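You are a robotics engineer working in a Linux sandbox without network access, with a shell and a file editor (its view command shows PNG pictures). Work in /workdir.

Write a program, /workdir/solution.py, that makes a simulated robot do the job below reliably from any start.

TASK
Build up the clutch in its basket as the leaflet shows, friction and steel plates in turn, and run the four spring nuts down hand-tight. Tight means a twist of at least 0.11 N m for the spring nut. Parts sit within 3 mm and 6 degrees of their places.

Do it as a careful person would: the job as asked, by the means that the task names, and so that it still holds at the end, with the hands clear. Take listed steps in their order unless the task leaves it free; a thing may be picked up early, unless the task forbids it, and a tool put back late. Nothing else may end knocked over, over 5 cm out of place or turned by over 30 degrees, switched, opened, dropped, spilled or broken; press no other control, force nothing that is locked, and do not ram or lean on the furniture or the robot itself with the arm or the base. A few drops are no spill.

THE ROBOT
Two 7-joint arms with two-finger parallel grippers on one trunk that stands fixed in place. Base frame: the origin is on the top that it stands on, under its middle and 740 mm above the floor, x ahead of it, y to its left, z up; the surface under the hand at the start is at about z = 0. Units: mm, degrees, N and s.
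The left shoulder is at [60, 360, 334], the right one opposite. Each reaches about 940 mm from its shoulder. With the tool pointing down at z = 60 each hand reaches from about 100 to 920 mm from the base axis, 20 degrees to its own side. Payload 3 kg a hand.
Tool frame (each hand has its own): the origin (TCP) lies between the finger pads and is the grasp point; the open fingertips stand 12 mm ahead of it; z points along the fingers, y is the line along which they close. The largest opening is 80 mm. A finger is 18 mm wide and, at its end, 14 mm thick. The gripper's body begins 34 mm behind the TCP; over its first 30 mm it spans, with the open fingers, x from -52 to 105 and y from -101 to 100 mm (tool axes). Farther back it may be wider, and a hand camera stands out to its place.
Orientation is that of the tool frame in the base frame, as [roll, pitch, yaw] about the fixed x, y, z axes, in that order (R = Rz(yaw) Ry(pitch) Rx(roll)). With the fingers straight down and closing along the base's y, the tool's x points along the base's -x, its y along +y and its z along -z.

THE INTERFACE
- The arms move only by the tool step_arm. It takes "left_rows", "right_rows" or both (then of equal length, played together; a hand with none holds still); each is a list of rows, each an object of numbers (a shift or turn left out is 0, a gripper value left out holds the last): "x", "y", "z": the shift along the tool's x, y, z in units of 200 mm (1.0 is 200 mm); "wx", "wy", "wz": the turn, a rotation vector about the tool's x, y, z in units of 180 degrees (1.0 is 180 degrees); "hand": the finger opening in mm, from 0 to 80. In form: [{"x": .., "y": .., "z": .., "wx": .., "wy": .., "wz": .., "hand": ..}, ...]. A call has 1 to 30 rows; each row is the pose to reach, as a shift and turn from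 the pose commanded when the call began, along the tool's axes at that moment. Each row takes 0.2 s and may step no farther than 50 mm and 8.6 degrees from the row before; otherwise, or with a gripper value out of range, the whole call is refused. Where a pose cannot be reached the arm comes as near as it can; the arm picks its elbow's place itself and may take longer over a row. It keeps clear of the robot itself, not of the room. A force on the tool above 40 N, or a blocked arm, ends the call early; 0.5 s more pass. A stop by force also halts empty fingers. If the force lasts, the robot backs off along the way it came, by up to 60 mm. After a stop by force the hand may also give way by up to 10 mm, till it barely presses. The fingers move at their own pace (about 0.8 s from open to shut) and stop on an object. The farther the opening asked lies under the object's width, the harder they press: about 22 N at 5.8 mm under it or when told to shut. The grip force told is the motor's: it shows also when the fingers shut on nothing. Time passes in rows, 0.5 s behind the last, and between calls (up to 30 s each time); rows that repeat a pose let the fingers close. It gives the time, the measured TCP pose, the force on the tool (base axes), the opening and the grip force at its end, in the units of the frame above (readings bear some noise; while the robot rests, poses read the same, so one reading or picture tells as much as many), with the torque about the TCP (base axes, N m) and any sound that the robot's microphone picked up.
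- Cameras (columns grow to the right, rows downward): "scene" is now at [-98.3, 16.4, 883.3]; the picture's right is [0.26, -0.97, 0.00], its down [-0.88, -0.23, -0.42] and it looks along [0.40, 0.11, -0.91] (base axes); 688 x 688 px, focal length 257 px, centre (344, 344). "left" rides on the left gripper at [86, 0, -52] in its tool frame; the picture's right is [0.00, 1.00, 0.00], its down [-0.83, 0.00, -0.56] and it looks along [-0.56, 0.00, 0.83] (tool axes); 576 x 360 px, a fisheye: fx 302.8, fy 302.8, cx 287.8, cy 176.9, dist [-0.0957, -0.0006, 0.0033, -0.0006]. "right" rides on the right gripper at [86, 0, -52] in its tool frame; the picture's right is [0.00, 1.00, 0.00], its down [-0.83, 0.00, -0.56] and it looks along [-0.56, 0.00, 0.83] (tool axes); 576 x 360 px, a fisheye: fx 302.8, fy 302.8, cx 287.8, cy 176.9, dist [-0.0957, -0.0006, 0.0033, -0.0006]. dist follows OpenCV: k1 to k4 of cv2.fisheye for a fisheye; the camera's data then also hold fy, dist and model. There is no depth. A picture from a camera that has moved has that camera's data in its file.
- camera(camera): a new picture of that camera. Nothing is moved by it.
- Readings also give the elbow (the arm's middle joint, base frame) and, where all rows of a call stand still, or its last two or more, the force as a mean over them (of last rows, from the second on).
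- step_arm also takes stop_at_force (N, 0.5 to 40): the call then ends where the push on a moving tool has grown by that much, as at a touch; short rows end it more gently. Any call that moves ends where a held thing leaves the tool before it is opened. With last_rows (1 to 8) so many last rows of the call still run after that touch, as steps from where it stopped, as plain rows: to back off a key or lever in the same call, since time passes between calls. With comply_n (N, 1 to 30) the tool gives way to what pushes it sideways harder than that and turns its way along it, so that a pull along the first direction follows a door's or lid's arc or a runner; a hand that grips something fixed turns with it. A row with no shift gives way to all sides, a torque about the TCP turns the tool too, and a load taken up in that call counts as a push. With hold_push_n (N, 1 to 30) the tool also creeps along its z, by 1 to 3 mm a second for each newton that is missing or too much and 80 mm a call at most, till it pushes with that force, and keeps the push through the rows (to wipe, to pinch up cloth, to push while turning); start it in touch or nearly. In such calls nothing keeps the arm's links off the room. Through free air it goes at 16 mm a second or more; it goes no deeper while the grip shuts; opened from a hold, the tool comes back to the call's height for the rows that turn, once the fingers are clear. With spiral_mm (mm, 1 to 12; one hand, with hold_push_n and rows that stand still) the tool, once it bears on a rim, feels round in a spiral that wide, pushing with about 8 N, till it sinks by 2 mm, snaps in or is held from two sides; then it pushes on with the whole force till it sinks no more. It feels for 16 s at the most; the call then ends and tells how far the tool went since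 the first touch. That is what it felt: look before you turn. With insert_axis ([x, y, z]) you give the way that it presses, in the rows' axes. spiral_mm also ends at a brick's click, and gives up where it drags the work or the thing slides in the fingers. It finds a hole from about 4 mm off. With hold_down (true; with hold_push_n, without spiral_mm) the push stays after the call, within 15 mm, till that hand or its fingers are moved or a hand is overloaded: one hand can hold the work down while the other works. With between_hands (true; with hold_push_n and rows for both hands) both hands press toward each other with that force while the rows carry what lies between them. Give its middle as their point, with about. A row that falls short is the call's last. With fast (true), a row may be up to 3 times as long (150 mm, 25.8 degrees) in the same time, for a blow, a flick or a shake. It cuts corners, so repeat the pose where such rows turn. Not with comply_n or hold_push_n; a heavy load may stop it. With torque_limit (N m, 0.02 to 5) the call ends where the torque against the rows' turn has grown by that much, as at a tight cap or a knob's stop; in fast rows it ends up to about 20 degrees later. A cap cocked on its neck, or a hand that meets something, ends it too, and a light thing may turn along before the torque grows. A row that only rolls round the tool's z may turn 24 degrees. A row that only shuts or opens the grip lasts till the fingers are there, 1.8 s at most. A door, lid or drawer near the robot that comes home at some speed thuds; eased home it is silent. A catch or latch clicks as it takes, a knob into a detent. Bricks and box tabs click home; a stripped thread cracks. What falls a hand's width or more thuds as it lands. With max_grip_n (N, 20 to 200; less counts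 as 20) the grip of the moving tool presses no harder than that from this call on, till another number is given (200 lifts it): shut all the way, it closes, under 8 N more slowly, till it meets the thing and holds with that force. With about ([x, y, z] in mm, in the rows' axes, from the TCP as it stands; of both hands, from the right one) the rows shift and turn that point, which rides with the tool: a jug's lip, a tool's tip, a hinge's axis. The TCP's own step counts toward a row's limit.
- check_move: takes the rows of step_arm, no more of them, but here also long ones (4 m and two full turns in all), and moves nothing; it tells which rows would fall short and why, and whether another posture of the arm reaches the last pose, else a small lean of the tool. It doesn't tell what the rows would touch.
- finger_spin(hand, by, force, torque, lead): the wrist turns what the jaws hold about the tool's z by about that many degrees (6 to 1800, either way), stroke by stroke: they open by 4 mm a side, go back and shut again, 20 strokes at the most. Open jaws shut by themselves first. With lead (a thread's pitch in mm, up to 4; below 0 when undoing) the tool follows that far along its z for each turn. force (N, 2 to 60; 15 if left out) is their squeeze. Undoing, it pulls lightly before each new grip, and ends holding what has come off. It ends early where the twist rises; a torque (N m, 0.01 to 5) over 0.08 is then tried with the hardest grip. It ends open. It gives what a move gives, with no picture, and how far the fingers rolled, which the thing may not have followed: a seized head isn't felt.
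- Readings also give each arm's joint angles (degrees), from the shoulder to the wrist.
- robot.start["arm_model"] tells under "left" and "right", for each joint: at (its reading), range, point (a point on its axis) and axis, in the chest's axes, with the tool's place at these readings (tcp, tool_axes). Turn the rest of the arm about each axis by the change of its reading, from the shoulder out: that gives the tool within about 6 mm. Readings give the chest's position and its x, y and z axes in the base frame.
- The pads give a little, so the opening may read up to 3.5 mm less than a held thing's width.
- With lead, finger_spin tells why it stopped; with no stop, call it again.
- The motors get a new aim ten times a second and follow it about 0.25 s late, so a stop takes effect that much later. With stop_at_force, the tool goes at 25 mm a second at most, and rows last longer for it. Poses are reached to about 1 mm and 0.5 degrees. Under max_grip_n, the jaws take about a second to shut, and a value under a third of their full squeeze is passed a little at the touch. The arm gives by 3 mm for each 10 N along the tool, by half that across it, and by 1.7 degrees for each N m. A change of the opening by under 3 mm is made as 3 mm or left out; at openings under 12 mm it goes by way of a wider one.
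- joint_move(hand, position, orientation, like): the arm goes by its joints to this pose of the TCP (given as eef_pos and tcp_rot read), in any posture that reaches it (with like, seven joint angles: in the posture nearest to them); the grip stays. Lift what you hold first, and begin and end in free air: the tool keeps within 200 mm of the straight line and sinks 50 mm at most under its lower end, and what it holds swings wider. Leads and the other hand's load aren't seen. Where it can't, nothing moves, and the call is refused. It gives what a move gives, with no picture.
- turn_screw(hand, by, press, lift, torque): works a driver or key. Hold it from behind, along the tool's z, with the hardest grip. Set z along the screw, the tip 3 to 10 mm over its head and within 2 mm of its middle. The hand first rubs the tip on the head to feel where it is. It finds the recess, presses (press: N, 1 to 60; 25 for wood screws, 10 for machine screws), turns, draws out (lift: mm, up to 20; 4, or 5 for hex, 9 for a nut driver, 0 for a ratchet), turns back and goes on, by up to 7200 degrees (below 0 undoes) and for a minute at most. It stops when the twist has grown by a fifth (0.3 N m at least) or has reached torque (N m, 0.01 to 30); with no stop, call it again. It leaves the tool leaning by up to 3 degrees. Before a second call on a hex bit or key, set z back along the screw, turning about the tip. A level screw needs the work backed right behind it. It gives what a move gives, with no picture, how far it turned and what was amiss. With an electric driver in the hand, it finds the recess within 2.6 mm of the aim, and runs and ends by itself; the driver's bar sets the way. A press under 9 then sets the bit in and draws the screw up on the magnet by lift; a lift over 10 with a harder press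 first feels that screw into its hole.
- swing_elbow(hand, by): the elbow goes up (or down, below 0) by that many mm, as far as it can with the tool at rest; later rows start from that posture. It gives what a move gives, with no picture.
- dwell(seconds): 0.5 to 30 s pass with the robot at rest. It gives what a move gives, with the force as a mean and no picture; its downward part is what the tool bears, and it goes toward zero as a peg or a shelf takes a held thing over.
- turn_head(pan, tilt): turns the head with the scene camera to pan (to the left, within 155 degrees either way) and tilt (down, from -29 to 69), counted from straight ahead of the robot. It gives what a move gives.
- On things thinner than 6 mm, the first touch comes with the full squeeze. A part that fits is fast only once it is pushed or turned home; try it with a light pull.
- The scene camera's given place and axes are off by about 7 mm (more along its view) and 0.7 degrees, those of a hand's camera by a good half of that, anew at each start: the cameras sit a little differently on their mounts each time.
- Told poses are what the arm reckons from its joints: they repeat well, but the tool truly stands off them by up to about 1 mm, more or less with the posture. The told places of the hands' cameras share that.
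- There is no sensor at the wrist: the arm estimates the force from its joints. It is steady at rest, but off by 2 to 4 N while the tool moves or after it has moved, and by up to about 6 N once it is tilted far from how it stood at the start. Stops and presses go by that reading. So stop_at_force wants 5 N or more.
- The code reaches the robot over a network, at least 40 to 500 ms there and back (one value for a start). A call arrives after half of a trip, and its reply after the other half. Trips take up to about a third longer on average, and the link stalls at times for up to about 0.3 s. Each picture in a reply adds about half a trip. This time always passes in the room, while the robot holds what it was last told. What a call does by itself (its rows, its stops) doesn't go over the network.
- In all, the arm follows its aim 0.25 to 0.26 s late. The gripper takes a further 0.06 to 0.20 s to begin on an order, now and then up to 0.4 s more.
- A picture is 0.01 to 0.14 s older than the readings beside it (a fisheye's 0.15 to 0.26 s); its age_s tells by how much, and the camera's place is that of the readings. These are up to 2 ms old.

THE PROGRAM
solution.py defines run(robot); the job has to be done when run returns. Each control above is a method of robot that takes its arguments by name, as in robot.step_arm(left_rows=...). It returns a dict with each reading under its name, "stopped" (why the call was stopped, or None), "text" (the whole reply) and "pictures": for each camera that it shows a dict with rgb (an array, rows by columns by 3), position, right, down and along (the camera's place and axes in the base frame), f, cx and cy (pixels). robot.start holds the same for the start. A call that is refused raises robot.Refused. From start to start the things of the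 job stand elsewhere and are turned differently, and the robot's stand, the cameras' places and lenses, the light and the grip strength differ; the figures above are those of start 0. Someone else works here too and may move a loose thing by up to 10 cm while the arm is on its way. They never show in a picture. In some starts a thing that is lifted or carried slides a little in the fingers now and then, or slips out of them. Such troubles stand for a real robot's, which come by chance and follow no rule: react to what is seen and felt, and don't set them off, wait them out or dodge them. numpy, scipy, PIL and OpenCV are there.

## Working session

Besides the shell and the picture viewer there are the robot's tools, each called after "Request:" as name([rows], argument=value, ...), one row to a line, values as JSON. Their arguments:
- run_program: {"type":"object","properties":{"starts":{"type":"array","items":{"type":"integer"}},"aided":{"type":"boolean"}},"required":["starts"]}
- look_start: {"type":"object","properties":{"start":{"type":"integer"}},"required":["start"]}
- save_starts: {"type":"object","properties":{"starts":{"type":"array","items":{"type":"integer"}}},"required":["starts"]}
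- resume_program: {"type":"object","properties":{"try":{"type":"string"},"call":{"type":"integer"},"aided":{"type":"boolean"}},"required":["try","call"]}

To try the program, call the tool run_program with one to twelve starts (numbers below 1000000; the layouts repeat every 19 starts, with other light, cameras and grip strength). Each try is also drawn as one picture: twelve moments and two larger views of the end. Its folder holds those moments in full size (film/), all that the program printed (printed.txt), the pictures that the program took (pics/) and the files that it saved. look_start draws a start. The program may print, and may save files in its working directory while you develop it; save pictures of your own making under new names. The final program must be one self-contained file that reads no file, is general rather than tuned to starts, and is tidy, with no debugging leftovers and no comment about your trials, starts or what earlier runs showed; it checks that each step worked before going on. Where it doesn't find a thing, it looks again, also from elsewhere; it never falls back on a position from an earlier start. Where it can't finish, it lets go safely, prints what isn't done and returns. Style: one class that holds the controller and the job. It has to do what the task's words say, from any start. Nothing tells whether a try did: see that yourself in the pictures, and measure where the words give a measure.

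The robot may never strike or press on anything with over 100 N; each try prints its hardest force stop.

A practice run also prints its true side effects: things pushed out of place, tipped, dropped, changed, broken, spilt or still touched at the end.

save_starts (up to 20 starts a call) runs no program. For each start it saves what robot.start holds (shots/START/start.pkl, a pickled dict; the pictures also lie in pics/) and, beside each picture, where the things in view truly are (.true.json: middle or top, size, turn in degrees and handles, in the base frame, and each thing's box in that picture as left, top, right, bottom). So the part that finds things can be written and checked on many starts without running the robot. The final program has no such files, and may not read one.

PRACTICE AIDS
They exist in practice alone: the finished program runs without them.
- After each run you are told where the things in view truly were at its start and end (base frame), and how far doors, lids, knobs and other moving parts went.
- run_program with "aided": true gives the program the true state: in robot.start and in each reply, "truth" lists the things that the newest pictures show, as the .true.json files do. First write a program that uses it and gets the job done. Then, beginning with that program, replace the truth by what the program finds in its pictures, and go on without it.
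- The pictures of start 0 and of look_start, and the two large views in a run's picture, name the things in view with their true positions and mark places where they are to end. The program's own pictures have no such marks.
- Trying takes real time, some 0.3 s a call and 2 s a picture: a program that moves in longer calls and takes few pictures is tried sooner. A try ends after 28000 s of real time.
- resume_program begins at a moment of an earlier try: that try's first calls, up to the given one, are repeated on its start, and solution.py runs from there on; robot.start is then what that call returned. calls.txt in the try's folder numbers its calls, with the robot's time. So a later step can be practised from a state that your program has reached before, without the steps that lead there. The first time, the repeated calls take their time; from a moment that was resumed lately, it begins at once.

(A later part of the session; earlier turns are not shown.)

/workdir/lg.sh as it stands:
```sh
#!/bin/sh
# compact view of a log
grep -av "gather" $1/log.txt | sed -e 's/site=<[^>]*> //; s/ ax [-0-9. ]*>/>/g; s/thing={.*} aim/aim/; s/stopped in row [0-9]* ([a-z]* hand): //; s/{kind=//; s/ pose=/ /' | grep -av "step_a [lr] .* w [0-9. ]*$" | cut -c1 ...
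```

View /workdir/v/ends.png

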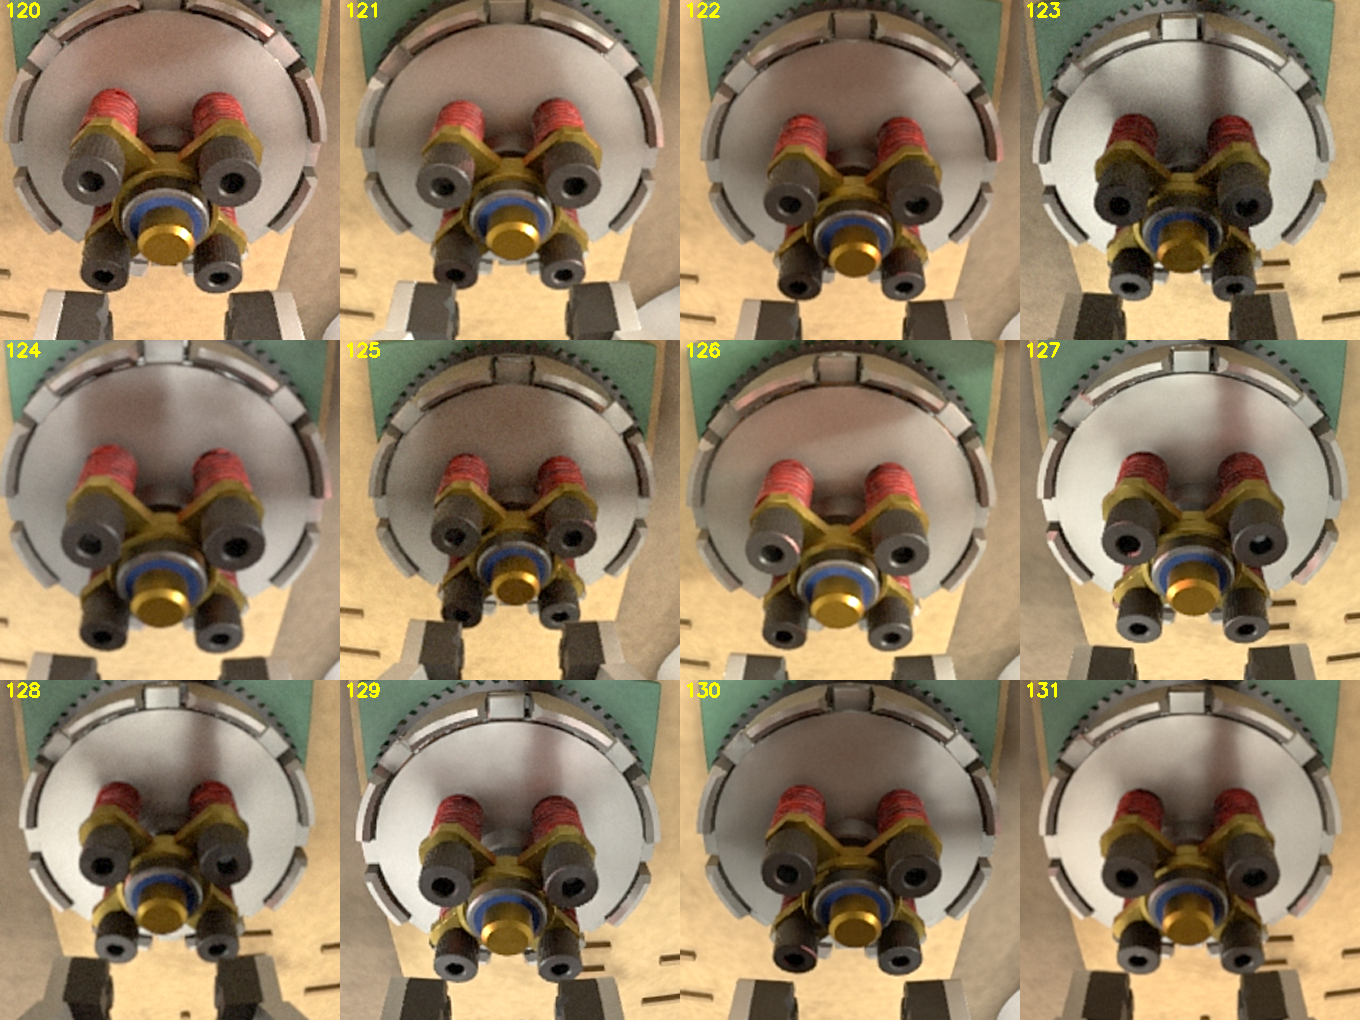

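```bash
cd /workdir; for s in $(seq 120 131); do printf "$s: "; grep -a " spin \|tighten" runs/048_start$s/log.txt | awk '/tighten/{printf " | "; next} {if ($0 ~ /twist/) printf "T"; else if ($0 ~ / None /) printf "."; else printf "?"} END{print ""}'; done; for s in 129 131; do echo "--- $s"; sh lg.sh runs/048_start$s 210 | grep -a -B7 -A3 "held thing left" | grep -av "park\|joint_"; done
```

```text
120: ...TT. | ...TT. | ...TT. | ...TT. | 
121: ...TTT | ...TTT | ...TTT | ...TTT | 
122: ...TTT | ...TTT | ...TTT | ...TTT | 
123: ....T..T. | ...T....... | ...TT. | ...T.T. | 
124: ...TT. | ...TT. | ...TT. | ...TT. | 
125: ...TTT | ...TTT | ...TTT | ...TTT | 
126: ...TT. | ...TTT | ...TTT | ...TTT | 
127: ...TT. | ...TT. | ...TT. | ...TT. | 
128: ...TT. | ...TT. | ...TT. | ...TT. | 
129: ...TT. | ...TT. | ...TT. | ...T.T. | 
130: ....TT. | ...TT. | ...TT. | ....TT. | 
131: ...TT. | ...TT. | ...TT. | ...TT. | 
--- 129
   plan  -> None
   plan  -> {pose=<375.6 -28.5 35.5 yaw 75.2 tilt 0.0> held=<0.0 0.0 14.9 yaw 75.0 tilt 0.3> pitch=0 offset=[0, 0] cost=3.89 width=17.30 hand=right aim=fit goal=<263.0 148.2 93.0 yaw 135.0 tilt 0.3>}
   seen view237 spring <374.57 -29.26 20.67 yaw 0.6 lean 0.2> range=144.48 stray=False share=0.72}
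   lower right -> 0.10
   measure_hold  -> <-0.4 0.5 15.5 yaw 74.6 tilt 0.3>
   #242 t480 step_a r [374.4, -29.5, 65.5] F [-0.9, -0.7, 1.7] M [0.16, 0.01, -0.01] w 0.0 13.8  the held thing left the tool; the commanded pose is now the measured one 
   new view245 spring <395.10 -35.38 17.97 yaw 164.8 lean 90.3> share=0.55 stray=False range=202.65}
   pick  -> False
== step 11 spring call 245 t 484 cpu 30
--
   seen view294 spring <430.31 -25.74 20.97 yaw 0.4 lean 0.4> range=159.71 stray=False share=0.81}
== step 12 spring call 294 t 585 cpu 34
   plan  -> None
   plan  -> {pose=<430.3 -25.7 35.5 yaw 75.4 tilt 0.0> held=<0.0 0.0 14.5 yaw 75.0 tilt 0.4> pitch=0 offset=[0, 0] cost=0.00 width=17.30 hand=right aim=fit goal=<299.3 111.5 92.6 yaw 135.0 tilt 0.4>}
   seen view297 spring <430.44 -25.88 20.72 yaw -0.5 lean 0.3> range=144.18 stray=False share=0.67}
   lower right -> -0.60
   measure_hold  -> <-0.9 0.6 14.8 yaw 75.9 tilt 0.6>
   #302 t597 step_a r [430.4, -26.1, 65.5] F [0.6, -1.3, 2.1] M [0.13, 0.05, 0.03] w 0.0 14.8  the held thing left the tool; the commanded pose is now the measured one 
   new view305 spring <429.35 -26.14 20.90 yaw 0.0 lean 0.2> share=0.68 stray=False range=199.29}
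   pick  -> False
== step 12 spring call 305 t 601 cpu 36
--- 131
   #282 check {'right hand would fall short': "row 4 (row 4: the arm would meet the robot's body; short by 8.0 mm and 0.0 degrees; another posture of the arm reaches the last pose)"}
   plan  -> {pose=<223.8 -310.1 21.5 yaw -178.8 tilt 0.0> held=<0.00 -0.00 12.75 yaw 90.0 lean 90.1> pitch=0 offset=[0, 0] cost=37.30 width=24.00 hand=left aim=lay goal=<432.5 -189.8 30.8 yaw -60.0 tilt 0.0>}
   seen view286 spring <224.26 -310.22 8.76 yaw 90.3 lean 90.0> share=0.56 stray=False range=145.07}
   lower left -> 0.80
   measure_hold  -> <-0.41 -0.22 13.55 yaw 90.9 lean 89.7>
   #291 t626 step_a l [224.1, -309.6, 51.1] F [1.8, -0.6, 0.2] M [-0.02, 0.19, 0.16] w 0.0 16.3  the held thing left the tool; the commanded pose is now the measured one 
   new view294 spring <224.14 -302.07 8.99 yaw 89.8 lean 90.0> share=0.52 stray=False range=211.61}
   pick  -> False
== step 12 spring call 294 t 632 cpu 29
--
== step 15 nut call 423 t 1052 cpu 41
   plan  -> None
   plan  -> {pose=<124.8 -140.8 22.4 yaw 59.9 tilt 30.0> held=<-6.07 0.00 13.91 yaw 56.3 lean 149.9> pitch=30 offset=[0, 0] cost=13.97 width=16.00 hand=right aim=stand goal=<377.8 -68.0 31.6 yaw 90.0 tilt 30.0>
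   seen view426 nut <123.57 -141.73 7.68 yaw 0.0 lean 0.1> share=0.41 stray=False range=159.67}
   lower right -> 0.14
   measure_hold  -> <-6.02 0.15 14.68 yaw 56.5 lean 149.5>
   pick  -> True
   #432 t1068 step_a r [176.3, -100.2, 52.2] F [-0.9, 1.8, 1.3] M [-0.34, -0.24, 0.21] w 0.0 16.3  the held thing left the tool; the commanded pose is now the measured one 
   new view435 nut <140.61 -124.49 7.49 yaw 0.1 lean 0.0> share=0.58 stray=False range=234.83}
== step 15 nut call 435 t 1073 cpu 44
   plan  -> None
--
   #486 check {'left hand would fall short': 'row 6, 7, 8, 9 (row 6: the arm would meet the other arm; short by 105.0 mm and 11.0 degrees; another posture of the arm reaches the last pose)'}
   #487 check {'left hand would fall short': "row 5, 6, 7, 8, 9, 10 (row 5: the arm would meet the robot's body; short by 39.0 mm and 75.0 degrees; another posture of the arm reaches the last pose)"}
   plan  -> {pose=<70.3 -94.5 22.3 yaw -180.0 tilt 28.0> held=<5.6 0.0 14.0 yaw 180.0 tilt 28.0> pitch=-28 offset=[0, 0] cost=27.84 width=16.00 hand=left aim=stand goal=<379.1 -68.9 31.5 yaw -150.0 tilt 28.0>}
   seen view491 nut <67.71 -93.99 7.25 yaw 1.5 lean 0.1> share=0.62 stray=False range=135.32}
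   lower left -> 0.68
   measure_hold  -> <6.0 -0.4 14.9 yaw 178.7 tilt 28.1>
   pick  -> True
   #497 t1350 step_a l [302.9, -93.4, 52.5] F [0.7, -0.5, 0.5] M [0.06, 0.07, 0.09] w 0.0 17.5  the held thing left the tool; the commanded pose is now the measured one 
   new view500 nut <247.15 -104.04 16.37 yaw -0.3 lean 0.0> share=0.66 stray=False range=228.40}
== step 16 nut call 500 t 1354 cpu 52
   plan  -> None
```

```bash
cd /workdir; grep -a "" runs/048_start123/log.txt | awk '/ spin /{p=1} p{print} /tighten/{p=0}' | grep -av "lower right" | sed 's/the twist at the wrist rose to the torque asked for/TWIST/; s/stopped in row [0-9]* (right hand): //' | grep -a "spin\|tighten\| w 1[0-9]" | cut -c1-220; for s in $(seq 120 131); do printf "$s: "; grep -a "step_a r.* w 1[456]\.[0-9] " runs/048_start$s/log.txt | awk '{for(i=1;i<=NF;i++) if($i=="w") printf "%s ", $(i+2)} END{print ""}' | cut -c1-200; done
```

```text
   #310 t659 spin [301.9, 147.9, 119.0] [-179.8, 0.6, 134.6] F [-1.1, 0.4, -1.2] M [-0.01, -0.23, -0.05] w 25.2 None {'fingers rolled': 720.0, 'strokes': 5}
   #312 t709 spin [301.5, 147.1, 113.3] [-179.8, 0.3, 134.5] F [-0.1, 0.6, -1.5] M [-0.1, -0.07, -0.2] w 25.2 None {'fingers rolled': 720.0, 'strokes': 5}
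   #314 t758 spin [301.1, 147.4, 113.5] [180.0, -0.3, 133.9] F [0.5, 1.2, -1.2] M [-0.05, 0.1, -0.18] w 25.2 None {'fingers rolled': 720.0, 'strokes': 5}
   #316 t828 spin [302.4, 147.5, 115.8] [179.9, -0.3, 134.8] F [-0.6, 0.3, -0.5] M [0.02, -0.14, -0.22] w 25.1 None {'fingers rolled': 720.0, 'strokes': 7}
   #318 t892 spin [301.7, 147.6, 114.6] [-179.9, 0.2, 18.6] F [0.1, 0.5, -1.0] M [-0.02, -0.06, -0.07] w 25.0 TWIST {'fingers rolled': 477.0, 'strokes': 7}
   #320 t943 spin [301.4, 147.1, 116.2] [180.0, 0.1, -161.6] F [-1.5, 2.3, -1.1] M [-0.18, -0.2, -0.11] w 25.0 None {'fingers rolled': 720.0, 'strokes': 5}
   #322 t1004 spin [302.3, 147.5, 116.1] [-179.9, 0.2, -161.6] F [0.6, 0.0, -1.1] M [0.07, -0.03, -0.18] w 25.1 None {'fingers rolled': 720.0, 'strokes': 6}
   #324 t1034 spin [301.2, 146.9, 116.3] [179.7, -0.1, -141.9] F [-0.9, -0.2, 0.1] M [0.02, -0.16, -0.19] w 24.8 TWIST {'fingers rolled': 157.0, 'strokes': 4}
   #326 t1054 spin [300.9, 147.3, 115.9] [-179.9, 0.2, -171.9] F [0.0, -0.8, -0.8] M [0.05, -0.12, -0.21] w 24.5 None {'fingers rolled': 150.0, 'strokes': 3}
   #329 t1062 step_a r [300.1, 147.3, 112.7] F [-1.0, 1.5, 1.5] M [-0.13, -0.13, -0.09] w 15.0 26.7   
   #330 t1066 step_a r [302.3, 145.9, 111.2] F [-1.2, -7.6, 16.4] M [-0.17, -0.07, 0.04] w 15.1 26.7   
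   tighten right -> True
   #360 t1167 spin [263.5, 111.7, 118.1] [179.9, -0.8, -45.1] F [-1.6, 0.5, -1.1] M [-0.06, -0.17, -0.2] w 25.3 None {'fingers rolled': 720.0, 'strokes': 6}
   #362 t1217 spin [263.9, 111.3, 114.5] [179.6, -0.2, -45.4] F [-0.4, 0.6, -0.9] M [-0.08, -0.07, -0.27] w 25.3 None {'fingers rolled': 720.0, 'strokes': 6}
   #364 t1273 spin [263.7, 111.6, 113.4] [-180.0, 0.4, -45.8] F [-0.8, 0.3, -1.2] M [0.08, -0.16, -0.26] w 25.0 None {'fingers rolled': 720.0, 'strokes': 7}
   #366 t1319 spin [263.6, 111.5, 113.9] [179.9, 0.1, -49.5] F [-0.9, 1.0, -1.9] M [-0.18, -0.12, -0.23] w 25.1 TWIST {'fingers rolled': 354.0, 'strokes': 6}
   #368 t1385 spin [263.5, 111.6, 112.9] [-180.0, 0.1, -51.0] F [-0.1, 1.5, 0.0] M [-0.16, -0.01, -0.33] w 25.3 None {'fingers rolled': 518.0, 'strokes': 8}
   #370 t1440 spin [263.3, 111.6, 115.9] [-179.9, -0.1, -52.2] F [-1.5, 0.3, 0.8] M [-0.09, -0.28, -0.14] w 25.0 None {'fingers rolled': 720.0, 'strokes': 6}
   #372 t1501 spin [264.9, 111.7, 112.9] [179.9, -0.5, -56.5] F [-1.4, 1.7, 0.4] M [-0.22, -0.13, -0.23] w 25.3 None {'fingers rolled': 519.0, 'strokes': 7}
   #374 t1554 spin [263.5, 111.6, 115.8] [-179.9, -0.2, -56.8] F [-0.6, 0.8, -0.1] M [-0.09, -0.17, -0.44] w 25.0 None {'fingers rolled': 720.0, 'strokes': 6}
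   #376 t1617 spin [262.8, 111.8, 112.6] [-180.0, -0.5, -102.1] F [0.1, 0.9, -1.3] M [-0.03, -0.02, -0.22] w 25.2 None {'fingers rolled': 581.0, 'strokes': 7}
   #378 t1680 spin [262.6, 111.6, 113.0] [180.0, 0.0, -123.1] F [-0.3, 1.0, -0.4] M [-0.06, -0.09, -0.33] w 25.3 None {'fingers rolled': 352.0, 'strokes': 8}
   #380 t1701 spin [263.1, 112.5, 115.9] [-179.9, 0.1, -153.6] F [-1.1, 1.4, -0.8] M [-0.29, -0.28, -0.23] w 24.8 None {'fingers rolled': 150.0, 'strokes': 3}
   #383 t1708 step_a r [262.8, 111.5, 113.2] F [0.3, 2.8, -0.7] M [-0.09, 0.01, -0.16] w 14.9 27.2   
   #384 t1712 step_a r [262.6, 115.7, 111.4] F [-2.8, 7.3, 19.6] M [-0.27, -0.07, -0.08] w 15.1 27.5   
   tighten right -> True
   #452 t1890 spin [265.4, 148.4, 120.0] [-179.9, 0.8, 134.7] F [-0.5, 1.7, -0.1] M [-0.32, 0.02, -0.23] w 24.7 None {'fingers rolled': 720.0, 'strokes': 5}
   #454 t1941 spin [264.6, 148.3, 113.5] [180.0, 0.3, 134.6] F [-1.2, 1.3, -0.4] M [-0.12, -0.17, -0.19] w 25.0 None {'fingers rolled': 720.0, 'strokes': 5}
   #456 t1991 spin [264.6, 148.6, 113.3] [179.9, -0.6, 134.3] F [-0.4, 1.9, 0.7] M [-0.22, 0.02, -0.32] w 25.2 None {'fingers rolled': 720.0, 'strokes': 5}
   #458 t2034 spin [265.3, 148.6, 114.6] [180.0, 0.0, -72.6] F [0.0, 1.8, -1.1] M [-0.3, 0.03, -0.19] w 25.1 TWIST {'fingers rolled': 267.0, 'strokes': 5}
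   #460 t2099 spin [264.6, 148.5, 116.0] [179.8, -0.5, 47.6] F [0.5, 1.6, -1.1] M [-0.31, 0.09, -0.13] w 25.0 TWIST {'fingers rolled': 421.0, 'strokes': 8}
   #462 t2111 spin [265.9, 149.0, 115.1] [179.9, -0.1, -102.4] F [-0.6, 1.4, -0.3] M [-0.18, -0.05, -0.26] w 25.1 None {'fingers rolled': 150.0, 'strokes': 2}
   #465 t2114 step_a r [264.3, 148.3, 113.6] F [1.5, 0.0, 0.9] M [-0.23, 0.06, -0.12] w 15.1 27.0   
   #466 t2118 step_a r [269.3, 149.7, 111.2] F [10.1, -1.0, 16.4] M [-0.6, 0.02, 0.08] w 15.1 27.3   
   tighten right -> True
   #516 t2246 spin [300.4, 110.5, 120.1] [-179.4, -0.8, -45.6] F [-0.6, 2.2, -1.4] M [-0.26, -0.15, -0.22] w 25.1 None {'fingers rolled': 720.0, 'strokes': 6}
   #518 t2295 spin [300.2, 110.5, 112.6] [-179.8, 0.2, -46.3] F [-0.8, 2.2, -0.2] M [-0.3, 0.05, -0.08] w 25.3 None {'fingers rolled': 720.0, 'strokes': 6}
   #520 t2346 spin [300.7, 110.6, 112.7] [-179.5, -0.2, -47.1] F [0.1, 1.1, -0.3] M [-0.23, 0.07, -0.22] w 25.2 None {'fingers rolled': 720.0, 'strokes': 6}
   #522 t2416 spin [300.1, 110.5, 115.6] [-180.0, 0.0, -98.9] F [-0.9, 1.8, -1.2] M [-0.28, -0.06, -0.17] w 25.0 TWIST {'fingers rolled': 649.0, 'strokes': 9}
   #524 t2480 spin [299.2, 109.6, 116.0] [180.0, 0.0, -143.1] F [-0.2, 1.4, -0.4] M [-0.15, -0.05, -0.2] w 25.0 None {'fingers rolled': 644.0, 'strokes': 7}
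   #526 t2539 spin [299.8, 110.0, 113.4] [-179.8, -0.6, -57.3] F [-1.1, 2.0, -0.3] M [-0.35, -0.11, -0.03] w 25.3 TWIST {'fingers rolled': 456.0, 'strokes': 7}
   #528 t2550 spin [300.5, 109.7, 115.0] [-179.9, 0.2, 152.8] F [0.4, 1.5, -1.6] M [-0.26, -0.01, -0.14] w 25.1 None {'fingers rolled': 150.0, 'strokes': 2}
   #531 t2557 step_a r [299.8, 110.5, 113.0] F [0.3, 2.9, -0.4] M [-0.54, 0.2, -0.17] w 15.0 26.9   
   #532 t2560 step_a r [299.0, 110.9, 111.4] F [-6.4, -5.2, 16.3] M [-0.38, -0.03, -0.01] w 15.0 27.4   
   tighten right -> True
120: 31.2 31.8 31.9 32.5 32.2 32.3 31.3 32.6 31.2 32.3 32.2 31.8 31.9 31.7 31.7 31.9 31.6 32.1 32.0 32.4 31.8 32.1 32.0 31.9 32.0 32.1 32.3 32.5 32.0 32.3 32.0 32.0 31.9 31.4 32.2 
121: 37.8 37.6 38.1 37.8 38.2 38.0 37.6 38.1 38.2 38.6 37.5 38.3 37.8 38.2 38.3 37.9 37.9 37.8 38.4 38.0 37.8 38.4 37.9 37.8 38.2 37.9 38.1 37.9 38.4 
122: 41.7 41.5 41.6 41.8 41.9 41.8 41.8 42.5 41.9 41.5 41.8 42.0 41.1 41.7 41.7 41.7 41.7 42.7 42.2 42.1 41.9 42.4 41.7 42.2 42.2 42.3 41.9 42.3 41.7 41.8 41.9 41.7 41.7 42.1 41.9 42.0 41.9 42.1 
123: 27.0 27.1 27.0 27.0 26.8 26.7 26.7 27.4 27.6 26.8 27.3 27.2 27.2 27.5 27.3 26.9 26.4 26.8 27.5 26.5 27.0 27.3 26.8 26.6 27.2 26.9 27.4 
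124: 31.3 30.9 30.7 30.7 30.9 30.6 31.0 30.9 30.9 31.3 31.0 30.8 30.9 30.9 30.8 30.8 31.5 30.8 30.9 31.3 30.6 30.7 30.7 31.2 30.7 30.7 30.7 
125: 42.4 42.6 41.9 42.0 42.2 41.6 42.6 42.7 41.9 42.0 42.1 42.3 42.2 41.8 42.1 41.6 41.9 42.2 42.3 42.2 41.9 41.8 41.9 42.3 41.9 41.6 42.1 42.0 42.0 
126: 35.8 35.3 35.2 36.6 35.8 35.5 35.8 36.3 35.7 36.3 35.3 35.6 35.4 36.0 35.9 36.1 36.4 36.3 36.0 36.1 35.8 35.8 35.9 36.1 36.3 35.8 36.4 
127: 42.8 42.6 43.1 42.9 42.6 43.2 43.0 42.7 42.6 42.5 43.0 43.1 43.3 42.9 42.9 43.3 42.7 43.3 43.1 42.6 42.7 43.2 43.0 42.9 42.9 42.9 42.5 42.6 
128: 23.9 24.8 24.1 24.0 24.0 24.0 23.4 23.6 24.1 24.3 23.6 24.1 23.7 24.2 24.2 24.1 23.8 24.2 24.1 23.9 24.3 23.6 24.8 23.7 23.8 23.9 
129: 20.1 20.3 19.9 20.2 20.3 20.3 20.5 19.8 19.8 19.8 19.8 19.9 20.2 20.5 19.9 20.1 19.9 20.0 19.5 19.6 19.8 20.3 20.4 19.9 20.0 20.5 
130: 33.9 33.7 34.3 34.7 33.9 34.4 34.4 34.1 34.0 34.5 33.8 34.4 34.5 33.7 33.7 33.6 33.9 33.8 34.2 34.4 33.9 34.6 33.7 34.0 34.6 33.9 34.6 34.3 33.3 33.9 33.7 
131: 21.8 22.2 22.0 22.2 22.4 22.0 22.1 21.9 22.1 22.3 22.3 21.7 22.5 21.3 21.4 22.0 22.0 22.1 21.7 22.3 22.4 22.2 22.3 21.9 21.5 
```

```bash
cd /workdir; ls -d runs/03[3-9]* runs/04[01]* | tr '\n' ' '; echo; for r in 036 037 038 039 040; do d=$(ls -d runs/${r}_* | head -1); echo "$d: $(head -c 300 $d/solution.py | tr '\n' ' ' | cut -c1-200)"; done; cat probe8.py; echo ------; cat probe7.py
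```

```text
runs/033_start34 runs/034_start34 runs/035_start34 runs/036_start34 runs/037_start34 runs/038_start34 runs/039_start34 runs/040_start57 runs/040_start58 runs/040_start59 runs/040_start61 runs/040_start62 runs/040_start64 runs/040_start66 runs/040_start71 runs/040_start72 runs/040_start73 runs/040_start74 runs/040_start75 runs/041_start20 runs/041_start21 runs/041_start22 runs/041_start23 runs/041_start24 runs/041_start25 runs/041_start26 runs/041_start27 runs/041_start28 runs/041_start29 runs/041_start30 runs/041_start31 
runs/036_start34: import sys sys.path.insert(0,'/workdir') import devrun,probe5 def run(robot): devrun.run(robot,resume='027_start34/job_320.pkl',hook=probe5.hook) 
runs/037_start34: import sys sys.path.insert(0,'/workdir') import devrun,probe5 def run(robot): devrun.run(robot,resume='027_start34/job_320.pkl',hook=probe5.hook) 
runs/038_start34: import sys sys.path.insert(0,'/workdir') import devrun,probe5 def run(robot): devrun.run(robot,resume='027_start34/job_320.pkl',hook=probe5.hook) 
runs/039_start34: import sys sys.path.insert(0,'/workdir') import devrun,probe6 def run(robot): devrun.run(robot,resume='027_start34/job_320.pkl',hook=probe6.hook) 
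runs/040_start57: """Builds up a motorcycle clutch in its basket with two arms and their hand cameras (units: mm, degrees, N).""" from contextlib import suppress from itertools import product from types import SimpleNa
from devrun import *
import re
def hook(j):
    j.park('left'); j.park('right'); b=j.base['right']; j.set_site(pose(282,130,35))
    for x,y in ((150.2,-281.1),(145,-287),(162,-310),(110,-262),(172,-345)):
        t=Record(kind='nut',pose=pose(x,y,7.5)); j.loose=[t]; out=[]
        G=j.grasps(t,j.maps(t))
        for g in [g for g in G if g.hand=='right'][:26]:
            above=backed(g.pose,LOOK_HEIGHT); path=j.arc(g.hand,j.aim[g.hand],above,200)+[g.pose]
            r=j.robot.r.check_move(**j.rows(g.hand,path,g.opening))
            txt=' '.join(str(v) for k,v in r.items() if 'fall short' in k)
            gap=min(np.linalg.norm(carry(g.pose, p) - [*b[:2], FOOT_HEIGHT]) - d for p,d in KEEP_OFF)
            fin=min(np.linalg.norm(carry(g.pose, (0,s*(g.opening/2+15),-10)) - [*b[:2], FOOT_HEIGHT]) for s in (1,-1))
            out.append('%d/%d/%d c%d g%d f%d %s'%(wrap(g.yaw),g.pitch,g.aside,g.cost,gap,fin,('X'+re.findall(r'short by (\d+)',txt)[0]) if txt else 'OK'))
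        log('GRID',x,y,'r %.0f'%np.hypot(x-60,y+360),len(G),' | '.join(out))
------
from devrun import *
S=int(os.getcwd().split('start')[-1]); rng=np.random.default_rng(S)
def drop(j,step,d):
    for _ in range(8):
        things=j.search(step.kind); plan=j.plan(things,step) or j.plan_clearing(things)
        if not j.pick(plan): continue
        if plan.aim=='fit': break
        j.set_down(plan.hand,plan.goal)
    h=plan.hand; goal=nudged(plan.goal,0,0,ARRIVAL-step.foot); orig=j.rows; op=j.load.opening
    def rows(hand,path,opening=None):
        r=orig(hand,path,opening)
        for row,T in zip(r[hand+'_rows'],path):
            if apart(T,goal)<d: row['hand']=float(op)
        return r
    j.rows=rows; j.travel(h,goal); del j.rows
    j.load=None; j.move(h,nudged(j.aim[h],0,0,max(190-j.aim[h][2,3],10)),opening=80,pace=12,rest=1)
    return h
def pictures(j,tag,kind):
    d,b=j.around('right',j.site)[:2]; ns=[]
    for at in ((d,b,190,0,20),(d,b,180,-80,0),(d,b,180,70,0),(d,b,180,160,0)):
        v=j.look_from('right',at); ns.append(v.n)
        log('DROP',tag,v.n,[(t['centre'],t['yaw'],t['tilt']) for t in j.robot.truth if NAMES.get(t['name'],t['name'])==kind and np.hypot(*(np.array(t['centre'][:2])-j.site[:2,3]))<230])
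def hook(j):
    j.survey()
    for i,k in ((0,S%12),(1,(S+5)%12)):
        d=15+9*k; drop(j,STEPS[i],d); pictures(j,'%s d=%d'%(STEPS[i].kind,d),STEPS[i].kind)
        if i==0: j.fitted.append(Record(kind='washer',pose=j.seat(STEPS[0],j.fitted[0].pose)))
```

```bash
cd /workdir; cat probe6.py; grep -av "^END" runs/039_start34/log.txt | grep -av "plan\|seen\|truth\|sight\|measure\|lower\|park\|check\|pick\|has_slid" | sed 's/the twist at the wrist rose to the torque asked for/TWIST/; s/stopped in row [0-9]* (right hand): //' | cut -c1-230 | tail -60
```

```text
from devrun import *
def hook(j):
    h='right'; R=j.robot
    j.aim={h:j.told(h) for h in PARKS}
    j.move(h,j.aim[h],max_grip_n=20)
    def gauge(tag):
        j.look(h)
        t=[t for t in R.truth if t['name']=='spring nut' and t['centre'][2]>90]; hb=[wrap(t['yaw'],90) for t in R.truth if t['name']=='clutch hub']
        t.sort(key=lambda u:u['centre'][:2])
        log('GA',tag,[(u['centre'],u['yaw']-(hb or [0])[0]) for u in t],hb)
    for n in range(13,17):
        while len(j.fitted)==n+1: j.work_on(STEPS[n])
        gauge('after %d'%n)
    j.move(h,j.aim[h],max_grip_n=200)
    for n in range(13,17):
        st=STEPS[n]; x,y,_=j.seat(st,j.seen_site[h]@j.support(st).pose)[:3,3]
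        yaw=135 if n<15 else 45
        j.travel(h,tool(x,y,136,yaw),25); j.move(h,tool(x,y,114.5,yaw),pace=4,rest=1); j.set_fingers(h,0)
        j.move(h,*[tool(x,y,114.5,yaw+4*i) for i in range(1,7)]); j.set_fingers(h,25); j.move(h,tool(x,y,136,yaw),opening=50,pace=8,rest=2)
        gauge('undo %d'%n)
   #428 t1402 step_a r [263.6, 149.2, 114.7] F [0.5, 0.8, -0.7] M [0.08, 0.1, -0.1] w 25.2 0.1   
   #429 t1453 spin [264.9, 149.1, 113.4] [-179.6, 0.2, 134.5] F [2.5, -0.3, 0.7] M [0.03, 0.3, -0.09] w 25.2 None {'fingers rolled': 720.0, 'strokes': 5}
   #430 t1454 step_a r [263.9, 149.2, 113.8] F [2.9, -0.1, 1.3] M [0.18, 0.32, -0.1] w 25.2 0.1   
   #431 t1504 spin [264.8, 148.2, 111.8] [-179.8, 0.0, 134.3] F [1.8, -0.9, -0.2] M [0.27, 0.46, -0.12] w 25.0 None {'fingers rolled': 720.0, 'strokes': 5}
   #432 t1505 step_a r [264.1, 148.4, 114.7] F [1.8, -1.3, -0.7] M [0.18, 0.18, -0.11] w 25.0 0.0   
   #433 t1556 spin [264.7, 148.1, 114.5] [-179.7, -0.3, 40.9] F [1.2, 0.1, 0.1] M [0.02, 0.07, -0.04] w 25.2 TWIST {'fingers rolled': 275.0, 'strokes': 6}
   #434 t1557 step_a r [263.5, 148.6, 114.3] F [1.5, 0.1, -0.1] M [0.11, 0.23, 0.01] w 25.2 0.2   
   #435 t1585 spin [265.1, 149.0, 114.3] [180.0, 0.1, -117.7] F [1.7, -0.2, -0.3] M [0.08, 0.37, -0.08] w 24.8 TWIST {'fingers rolled': 130.0, 'strokes': 5}
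   #436 t1586 step_a r [263.8, 149.7, 114.2] F [2.4, -1.0, -0.3] M [0.17, 0.26, 0.02] w 24.8 0.1   
   #437 t1604 spin [264.9, 148.7, 114.0] [-180.0, 0.1, -147.3] F [1.4, 0.6, -0.6] M [0.1, 0.2, -0.07] w 24.0 None {'fingers rolled': 150.0, 'strokes': 3}
   #439 t1608 step_a r [264.2, 149.0, 113.2] F [4.2, 0.9, 0.7] M [0.03, 0.23, 0.06] w 15.2 17.7   
   #440 t1612 step_a r [271.2, 149.6, 111.3] F [13.6, -6.3, 17.4] M [-0.28, 0.01, 0.12] w 15.0 17.4   
   tighten right -> True
   #441 t1614 step_a r [272.0, 149.2, 111.9] F [1.0, -0.1, -0.9] M [0.17, 0.32, -0.2] w 29.0 0.1   
   sits  -> True
GA after 15 [([263.0, 112.0, 102.0], -147.0), ([264.0, 149.0, 102.0], 49.0), ([301.0, 148.0, 102.0], -31.0)] [-1.0]
== step 17 nut call 445 t 1621 cpu 13
   #448 t1630 joint_ r [449.4, -449.9, 349.9] F [0.7, -1.6, -0.3] M [0.16, 0.34, 0.06] w 29.0 0.1   
   #454 t1641 step_a r [53.8, -232.6, 21.2] F [0.6, -2.1, -1.1] M [0.06, -0.01, 0.06] w 28.8 0.0   
   #455 t1642 step_a r [54.2, -232.9, 21.2] F [0.5, -2.1, -1.0] M [-0.15, -0.06, -0.05] w 15.0 19.4   
   #459 t1652 step_a r [430.0, -187.4, 30.1] F [0.7, -0.1, 1.6] M [0.07, -0.06, -0.01] w 15.0 19.7  FORCE 
   #460 t1653 step_a r [430.0, -187.4, 30.1] F [0.4, -0.1, 1.4] M [0.09, -0.06, 0.01] w 37.0 0.0   
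== step 17 nut call 462 t 1655 cpu 14
   #467 t1664 step_a r [429.1, -189.1, 28.7] F [1.1, -0.3, 1.6] M [0.01, 0.3, -0.04] w 28.0 0.1   
   #468 t1665 step_a r [429.1, -189.1, 28.7] F [1.0, -0.1, 1.7] M [-0.01, 0.28, -0.06] w 15.0 19.1   
   #472 t1671 step_a r [298.8, 111.5, 128.5] F [0.8, -0.8, 0.7] M [0.27, 0.2, 0.09] w 15.0 19.4   
   #474 t1673 step_a r [300.9, 111.4, 120.6] F [0.5, -2.2, 5.8] M [0.18, -0.13, 0.01] w 15.0 19.6   
   insert right -> True
   #475 t1721 spin [300.9, 111.1, 119.1] [178.9, -1.2, -45.8] F [-0.3, -1.0, 0.0] M [0.14, 0.0, 0.13] w 25.0 None {'fingers rolled': 720.0, 'strokes': 6}
   #476 t1722 step_a r [299.5, 111.5, 114.1] F [0.6, -1.1, 1.4] M [0.15, 0.2, 0.03] w 25.0 0.0   
   #477 t1772 spin [300.4, 110.5, 112.0] [-179.7, 0.4, -46.1] F [-0.3, 0.1, 0.6] M [0.24, 0.02, 0.09] w 25.0 None {'fingers rolled': 720.0, 'strokes': 6}
   #478 t1773 step_a r [300.2, 111.5, 114.0] F [1.6, 0.4, -0.4] M [0.18, 0.27, 0.02] w 25.0 0.0   
   #479 t1821 spin [301.0, 110.7, 111.9] [-179.8, 0.2, -46.5] F [2.0, -0.5, -0.7] M [-0.07, 0.16, -0.07] w 25.0 None {'fingers rolled': 720.0, 'strokes': 6}
   #480 t1822 step_a r [300.0, 111.6, 114.2] F [3.3, -1.7, -0.1] M [0.27, 0.37, 0.03] w 25.0 0.0   
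   #481 t1851 spin [300.0, 111.4, 113.6] [-180.0, 0.0, -78.9] F [0.8, -1.4, 0.4] M [0.45, 0.28, -0.18] w 25.2 TWIST {'fingers rolled': 213.0, 'strokes': 4}
   #482 t1852 step_a r [300.0, 111.4, 113.6] F [0.7, -1.4, 0.4] M [0.45, 0.27, -0.18] w 25.2 0.1   
   #483 t1916 spin [300.1, 110.3, 113.5] [-179.6, 0.0, 117.9] F [0.3, -0.9, 0.2] M [0.05, 0.07, -0.02] w 25.0 None {'fingers rolled': 681.0, 'strokes': 8}
   #484 t1917 step_a r [300.0, 112.1, 114.5] F [0.2, -1.0, -0.1] M [0.0, -0.1, -0.08] w 25.0 0.0   
   #485 t1960 spin [299.8, 111.6, 114.6] [-179.8, 0.2, -84.5] F [-0.1, -0.6, -2.5] M [0.18, 0.1, -0.04] w 25.2 TWIST {'fingers rolled': 195.0, 'strokes': 5}
   #486 t1960 step_a r [299.8, 111.6, 114.6] F [-0.1, -0.6, -2.6] M [0.18, 0.09, -0.03] w 25.2 0.1   
   #487 t1971 spin [300.9, 109.9, 114.6] [-180.0, 0.1, 125.3] F [-0.5, 0.5, -0.9] M [-0.1, 0.07, -0.17] w 25.0 None {'fingers rolled': 150.0, 'strokes': 2}
   #489 t1977 step_a r [299.9, 111.1, 113.2] F [2.2, -2.1, -0.3] M [0.34, 0.38, 0.07] w 15.2 18.0   
   #490 t1981 step_a r [299.2, 111.8, 112.0] F [-4.6, -5.7, 16.2] M [0.06, 0.38, 0.13] w 15.0 17.6   
   tighten right -> True
   #491 t1983 step_a r [298.4, 111.7, 111.8] F [2.0, -0.5, -0.7] M [0.02, 0.41, -0.1] w 29.0 0.1   
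   sits  -> True
GA after 16 [([264.0, 112.0, 102.0], -146.0), ([264.0, 149.0, 102.0], 49.0), ([300.0, 112.0, 102.0], -29.0), ([301.0, 149.0, 102.0], -31.0)] [-1.0]
   #496 t1991 step_a r [299.6, 111.5, 143.6] F [0.9, -2.6, -1.0] M [0.52, 0.25, 0.03] w 29.0 0.0   
   #499 t1996 step_a r [301.4, 148.6, 114.6] F [4.5, 0.3, 0.4] M [0.11, -0.01, -0.11] w 15.0 29.9   
   #501 t1999 step_a r [301.1, 148.4, 114.6] F [-0.5, -1.3, 0.4] M [0.31, -0.13, 0.02] w 25.0 0.0   
GA undo 13 [([263.0, 112.0, 102.0], -146.0), ([264.0, 149.0, 102.0], 49.0), ([300.0, 112.0, 102.0], -29.0), ([301.0, 148.0, 102.0], -31.0)] [-1.0]
   #506 t2006 step_a r [262.9, 112.8, 114.5] F [1.4, 0.2, 0.6] M [0.13, 0.19, -0.05] w 15.0 30.9   
   #508 t2009 step_a r [263.1, 112.4, 114.6] F [0.3, -0.6, -0.3] M [-0.08, 0.23, -0.02] w 25.0 0.0   
GA undo 14 [([263.0, 112.0, 102.0], -146.0), ([264.0, 149.0, 102.0], 49.0), ([300.0, 111.0, 102.0], -29.0), ([301.0, 148.0, 102.0], -31.0)] [-1.0]
   #513 t2018 step_a r [264.6, 149.4, 115.1] F [3.9, -2.1, 0.1] M [0.33, 0.32, 0.15] w 15.0 30.8   
   #515 t2020 step_a r [264.4, 149.0, 114.6] F [-1.0, 0.1, 0.2] M [0.19, -0.05, -0.05] w 24.8 0.1   
GA undo 15 [([263.0, 112.0, 102.0], -146.0), ([264.0, 149.0, 102.0], 49.0), ([300.0, 112.0, 102.0], -29.0), ([301.0, 148.0, 102.0], -31.0)] [-1.0]
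   #520 t2027 step_a r [299.8, 111.2, 114.2] F [1.2, -0.6, 0.1] M [-0.01, 0.21, 0.17] w 15.0 29.8   
   #522 t2030 step_a r [300.7, 111.4, 114.3] F [0.0, -1.2, 0.2] M [0.07, 0.21, 0.09] w 25.0 0.0   
GA undo 16 [([263.0, 112.0, 102.0], -146.0), ([264.0, 149.0, 102.0], 49.0), ([300.0, 112.0, 102.0], -29.0), ([301.0, 148.0, 102.0], -30.0)] [-1.0]
```

```bash
cd /workdir; cat probe5.py; grep -av "^END" runs/038_start34/log.txt | grep -av "plan\|seen\|truth \|sight\|measure\|lower\|park\|check\|pick\|has_slid" | sed 's/the twist at the wrist rose to the torque asked for/TWIST/; s/stopped in row [0-9]* (right hand): //' | cut -c1-230 | tail -40
```

```text
from devrun import *
class P:
    def __init__(s,j):
        s.j=j; s.h='right'; s.R=j.robot; j.aim={h:j.told(h) for h in PARKS}; j.parked={'left'}; j.load=None
        st=STEPS[13]; s.x,s.y,_=j.seat(st,j.seen_site[s.h]@j.support(st).pose)[:3,3]
        j.travel(s.h,tool(s.x,s.y,136,135),50); s.gauge('start')
    def home(s,z=114,op=25,yaw=150,dx=0):
        j=s.j; j.move(s.h,*j.arc(s.h,j.aim[s.h],tool(s.x,s.y,max(j.aim[s.h][2,3],z),yaw),35),opening=op,max_grip_n=200); j.move(s.h,tool(s.x,s.y,z,yaw)@pose(dx),pace=4,rest=1)
    def gauge(s,tag):
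        j=s.j; j.move(s.h,nudged(j.aim[s.h],0,0,136-j.aim[s.h][2,3]),opening=50,pace=8,rest=2); j.aim[s.h]=j.told(s.h); j.look(s.h); R=s.R
        t=[t for t in R.truth if t['name']=='spring nut' and t['centre'][2]>90]; h=[wrap(t['yaw'],90) for t in R.truth if t['name']=='clutch hub']
        log('GA',tag,[u['yaw']-h[0] for u in t],h)
    def roll(s,by,step,**kw):
        j=s.j; path=[j.aim[s.h]@pose(rz=np.sign(by)*step*i) for i in range(1,abs(by)//step+1)]
        j.obey(s.h,s.R.step_arm(**j.rows(s.h,path),**kw)); st=j.state
        return 'z%.1f F%.0f g%.0f w%.1f %s'%(j.told(s.h)[2,3],st['right_contact_force'][2],st['right_grip_force'],j.width(s.h),str(st['stopped'] or '')[:60])
    def loosen(s,tag=False):
        s.home(yaw=90); s.j.set_fingers(s.h,0); s.roll(-40,8); s.j.set_fingers(s.h,25)
        if tag: s.gauge('loosened')
    def grip(s,z=114,g=20,by=96,step=8,dx=0,**kw):
        s.home(z,dx=dx); s.j.move(s.h,s.j.aim[s.h],opening=0,max_grip_n=g); r=s.roll(by,step,**kw); s.j.set_fingers(s.h,25); s.gauge('grip z%s g%s by%s step%s dx%s %s %s'%(z,g,by,step,dx,kw,r))
    def top(s,op,push,by=120,step=8):
        s.home(126,op); s.j.lower(s.h,tool(s.x,s.y,119,150))
        s.j.obey(s.h,s.R.step_arm(**s.j.rows(s.h,[s.j.aim[s.h]]*8),hold_push_n=push)); r=s.roll(by,step,hold_push_n=push); s.j.rise(s.h,12,pace=4); s.gauge('top op%s push%s %s'%(op,push,r))


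def hook(j):
    p=P(j); h='right'
    def free():
        p.home(113,yaw=90); j.set_fingers(h,0); r=p.roll(-48,8,hold_push_n=20); j.set_fingers(h,25); j.rise(h,4,pace=2); p.gauge('freed '+r)
    def undo(g):
        p.home(yaw=90); j.move(h,j.aim[h],opening=0,max_grip_n=g); r=p.roll(-24,4); j.set_fingers(h,25); p.gauge('undo %d %s'%(g,r))
    def deep(z,g,n):
        p.home(114,yaw=45); out=[]
        for i in range(n):
            j.move(h,tool(p.x,p.y,z,52),opening=25,pace=2,rest=1); j.move(h,j.aim[h],opening=0,max_grip_n=g); out.append(p.roll(14,7)); j.set_fingers(h,25)
        p.gauge('deep %s %s'%(z,out[-2:]))
    free(); p.grip(z=114); p.grip(z=113); deep(113,20,2); deep(111,20,3); deep(109,20,3); deep(107.5,20,3); undo(200)
    free(); p.grip(z=114,g=200); p.grip(z=112.6,g=200); free()
    p.grip(z=114); p.grip(z=113,hold_push_n=20); undo(20); undo(25); undo(200); undo(200)
   #417 t1091 step_a r [300.4, 149.4, 112.1] F [1.7, 1.5, 0.7] M [-0.18, 0.2, -0.17] w 24.8 0.0   
GA freed z111.7 F18 g30 w14.8  [27.0] [1.0]
   #421 t1095 step_a r [300.3, 148.0, 130.1] F [1.9, -0.4, 1.5] M [0.01, 0.28, -0.01] w 24.8 0.0   
   #423 t1098 step_a r [300.5, 148.8, 113.4] F [1.1, 1.3, 2.4] M [-0.02, 0.08, -0.02] w 15.0 30.2   
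   #425 t1102 step_a r [301.0, 148.8, 113.7] F [1.2, -0.5, -0.2] M [0.24, 0.15, -0.03] w 24.8 0.0   
GA grip z114 g200 by96 step8 dx0 {} z113.7 F0 g30 w14.8  [-10.0] [-1.0]
   #428 t1107 step_a r [300.7, 148.3, 136.3] F [0.9, 0.9, -0.5] M [-0.17, 0.19, -0.15] w 24.8 0.1   
   #430 t1110 step_a r [300.6, 148.6, 112.7] F [0.8, -0.8, 0.4] M [0.32, 0.15, -0.1] w 14.8 30.1   
   #432 t1114 step_a r [301.0, 148.4, 112.3] F [2.4, -0.4, -0.8] M [0.21, 0.48, -0.22] w 24.8 0.0   
GA grip z112.6 g200 by96 step8 dx0 {} z112.5 F-1 g30 w14.8  [-11.0] [-1.0]
   #435 t1117 step_a r [299.9, 148.5, 136.0] F [2.6, 0.7, -1.3] M [0.08, 0.43, -0.12] w 24.8 0.1   
   #437 t1120 step_a r [300.9, 148.1, 113.4] F [2.0, 1.7, 0.9] M [0.07, 0.26, -0.15] w 15.0 29.5   
   #438 t1122 step_a r [299.6, 150.4, 111.6] F [-1.0, -1.5, 20.3] M [-0.1, 0.55, -0.21] w 15.0 29.6   
   #439 t1124 step_a r [299.1, 149.8, 112.2] F [1.8, -0.5, -0.7] M [0.12, 0.29, -0.14] w 25.0 0.0   
GA freed z111.6 F20 g30 w15.0  [14.0] [0.0]
   #443 t1128 step_a r [300.9, 148.9, 129.1] F [0.6, -0.3, -0.3] M [0.31, 0.05, 0.04] w 25.2 0.2   
   #445 t1131 step_a r [300.5, 148.6, 113.6] F [0.9, -0.8, 1.8] M [0.25, 0.24, -0.15] w 15.2 18.6   
   #447 t1135 step_a r [300.6, 148.4, 113.7] F [0.8, -0.9, 0.1] M [0.1, 0.26, -0.2] w 25.2 0.1   
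GA grip z114 g20 by96 step8 dx0 {} z113.8 F0 g19 w15.2  [-2.0] [-1.0]
   #450 t1140 step_a r [300.2, 149.0, 135.8] F [2.1, 0.3, 0.0] M [0.07, 0.29, -0.12] w 25.2 0.0   
   #452 t1143 step_a r [300.2, 148.7, 113.2] F [2.5, -0.8, -0.1] M [-0.05, 0.29, -0.05] w 15.0 17.4   
   #453 t1146 step_a r [299.9, 147.4, 111.6] F [-2.4, -10.4, 17.6] M [-0.24, 0.71, 0.24] w 15.2 19.0   
   #454 t1148 step_a r [299.5, 146.4, 111.9] F [2.9, 1.7, -1.6] M [-0.06, 0.32, -0.17] w 25.2 0.0   
GA grip z113 g20 by96 step8 dx0 {'hold_push_n': 20} z111.6 F18 g19 w15.2  [-37.0] [0.0]
   #457 t1152 step_a r [300.0, 148.7, 128.1] F [1.3, 1.6, -2.4] M [-0.07, 0.28, -0.06] w 25.2 0.0   
   #459 t1155 step_a r [300.9, 148.7, 113.7] F [2.7, 1.6, -2.0] M [-0.11, 0.32, -0.14] w 15.2 19.3   
   #461 t1158 step_a r [300.6, 148.6, 113.6] F [1.7, 1.5, 0.0] M [0.02, 0.23, -0.11] w 25.2 0.0   
GA undo 20 z113.7 F-0 g19 w15.2  [-37.0] [1.0]
   #464 t1161 step_a r [300.7, 149.2, 136.1] F [2.5, -0.9, -0.5] M [0.25, 0.19, -0.06] w 25.2 0.0   
   #466 t1164 step_a r [300.8, 148.9, 114.0] F [-0.2, -0.5, 0.4] M [0.2, 0.19, 0.03] w 15.2 19.9   
   #468 t1167 step_a r [300.3, 149.0, 114.1] F [1.0, 0.6, 0.6] M [-0.22, 0.2, -0.27] w 25.2 0.0   
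GA undo 25 z114.1 F0 g20 w15.2  [-36.0] [1.0]
   #471 t1170 step_a r [300.7, 148.9, 136.1] F [1.4, 0.9, -1.7] M [-0.07, 0.4, -0.08] w 25.2 0.1   
   #473 t1173 step_a r [300.6, 148.9, 114.2] F [2.9, 0.3, -0.7] M [0.02, 0.16, 0.03] w 15.0 29.5   
   #475 t1176 step_a r [300.7, 148.7, 114.2] F [3.1, 0.0, -2.2] M [0.1, 0.4, 0.09] w 25.0 0.0   
GA undo 200 z114.2 F-2 g30 w15.0  [-36.0] [1.0]
   #478 t1179 step_a r [300.1, 148.9, 136.4] F [0.6, 1.0, -0.4] M [-0.03, 0.12, 0.01] w 25.0 0.1   
   #480 t1182 step_a r [300.8, 148.2, 114.1] F [0.3, -1.1, 0.1] M [0.04, -0.06, 0.05] w 15.0 29.9   
   #482 t1185 step_a r [300.9, 148.1, 114.1] F [1.2, -1.1, 1.4] M [0.16, 0.06, -0.1] w 25.0 0.0   
GA undo 200 z114.1 F2 g30 w15.0  [-36.0] [1.0]
```

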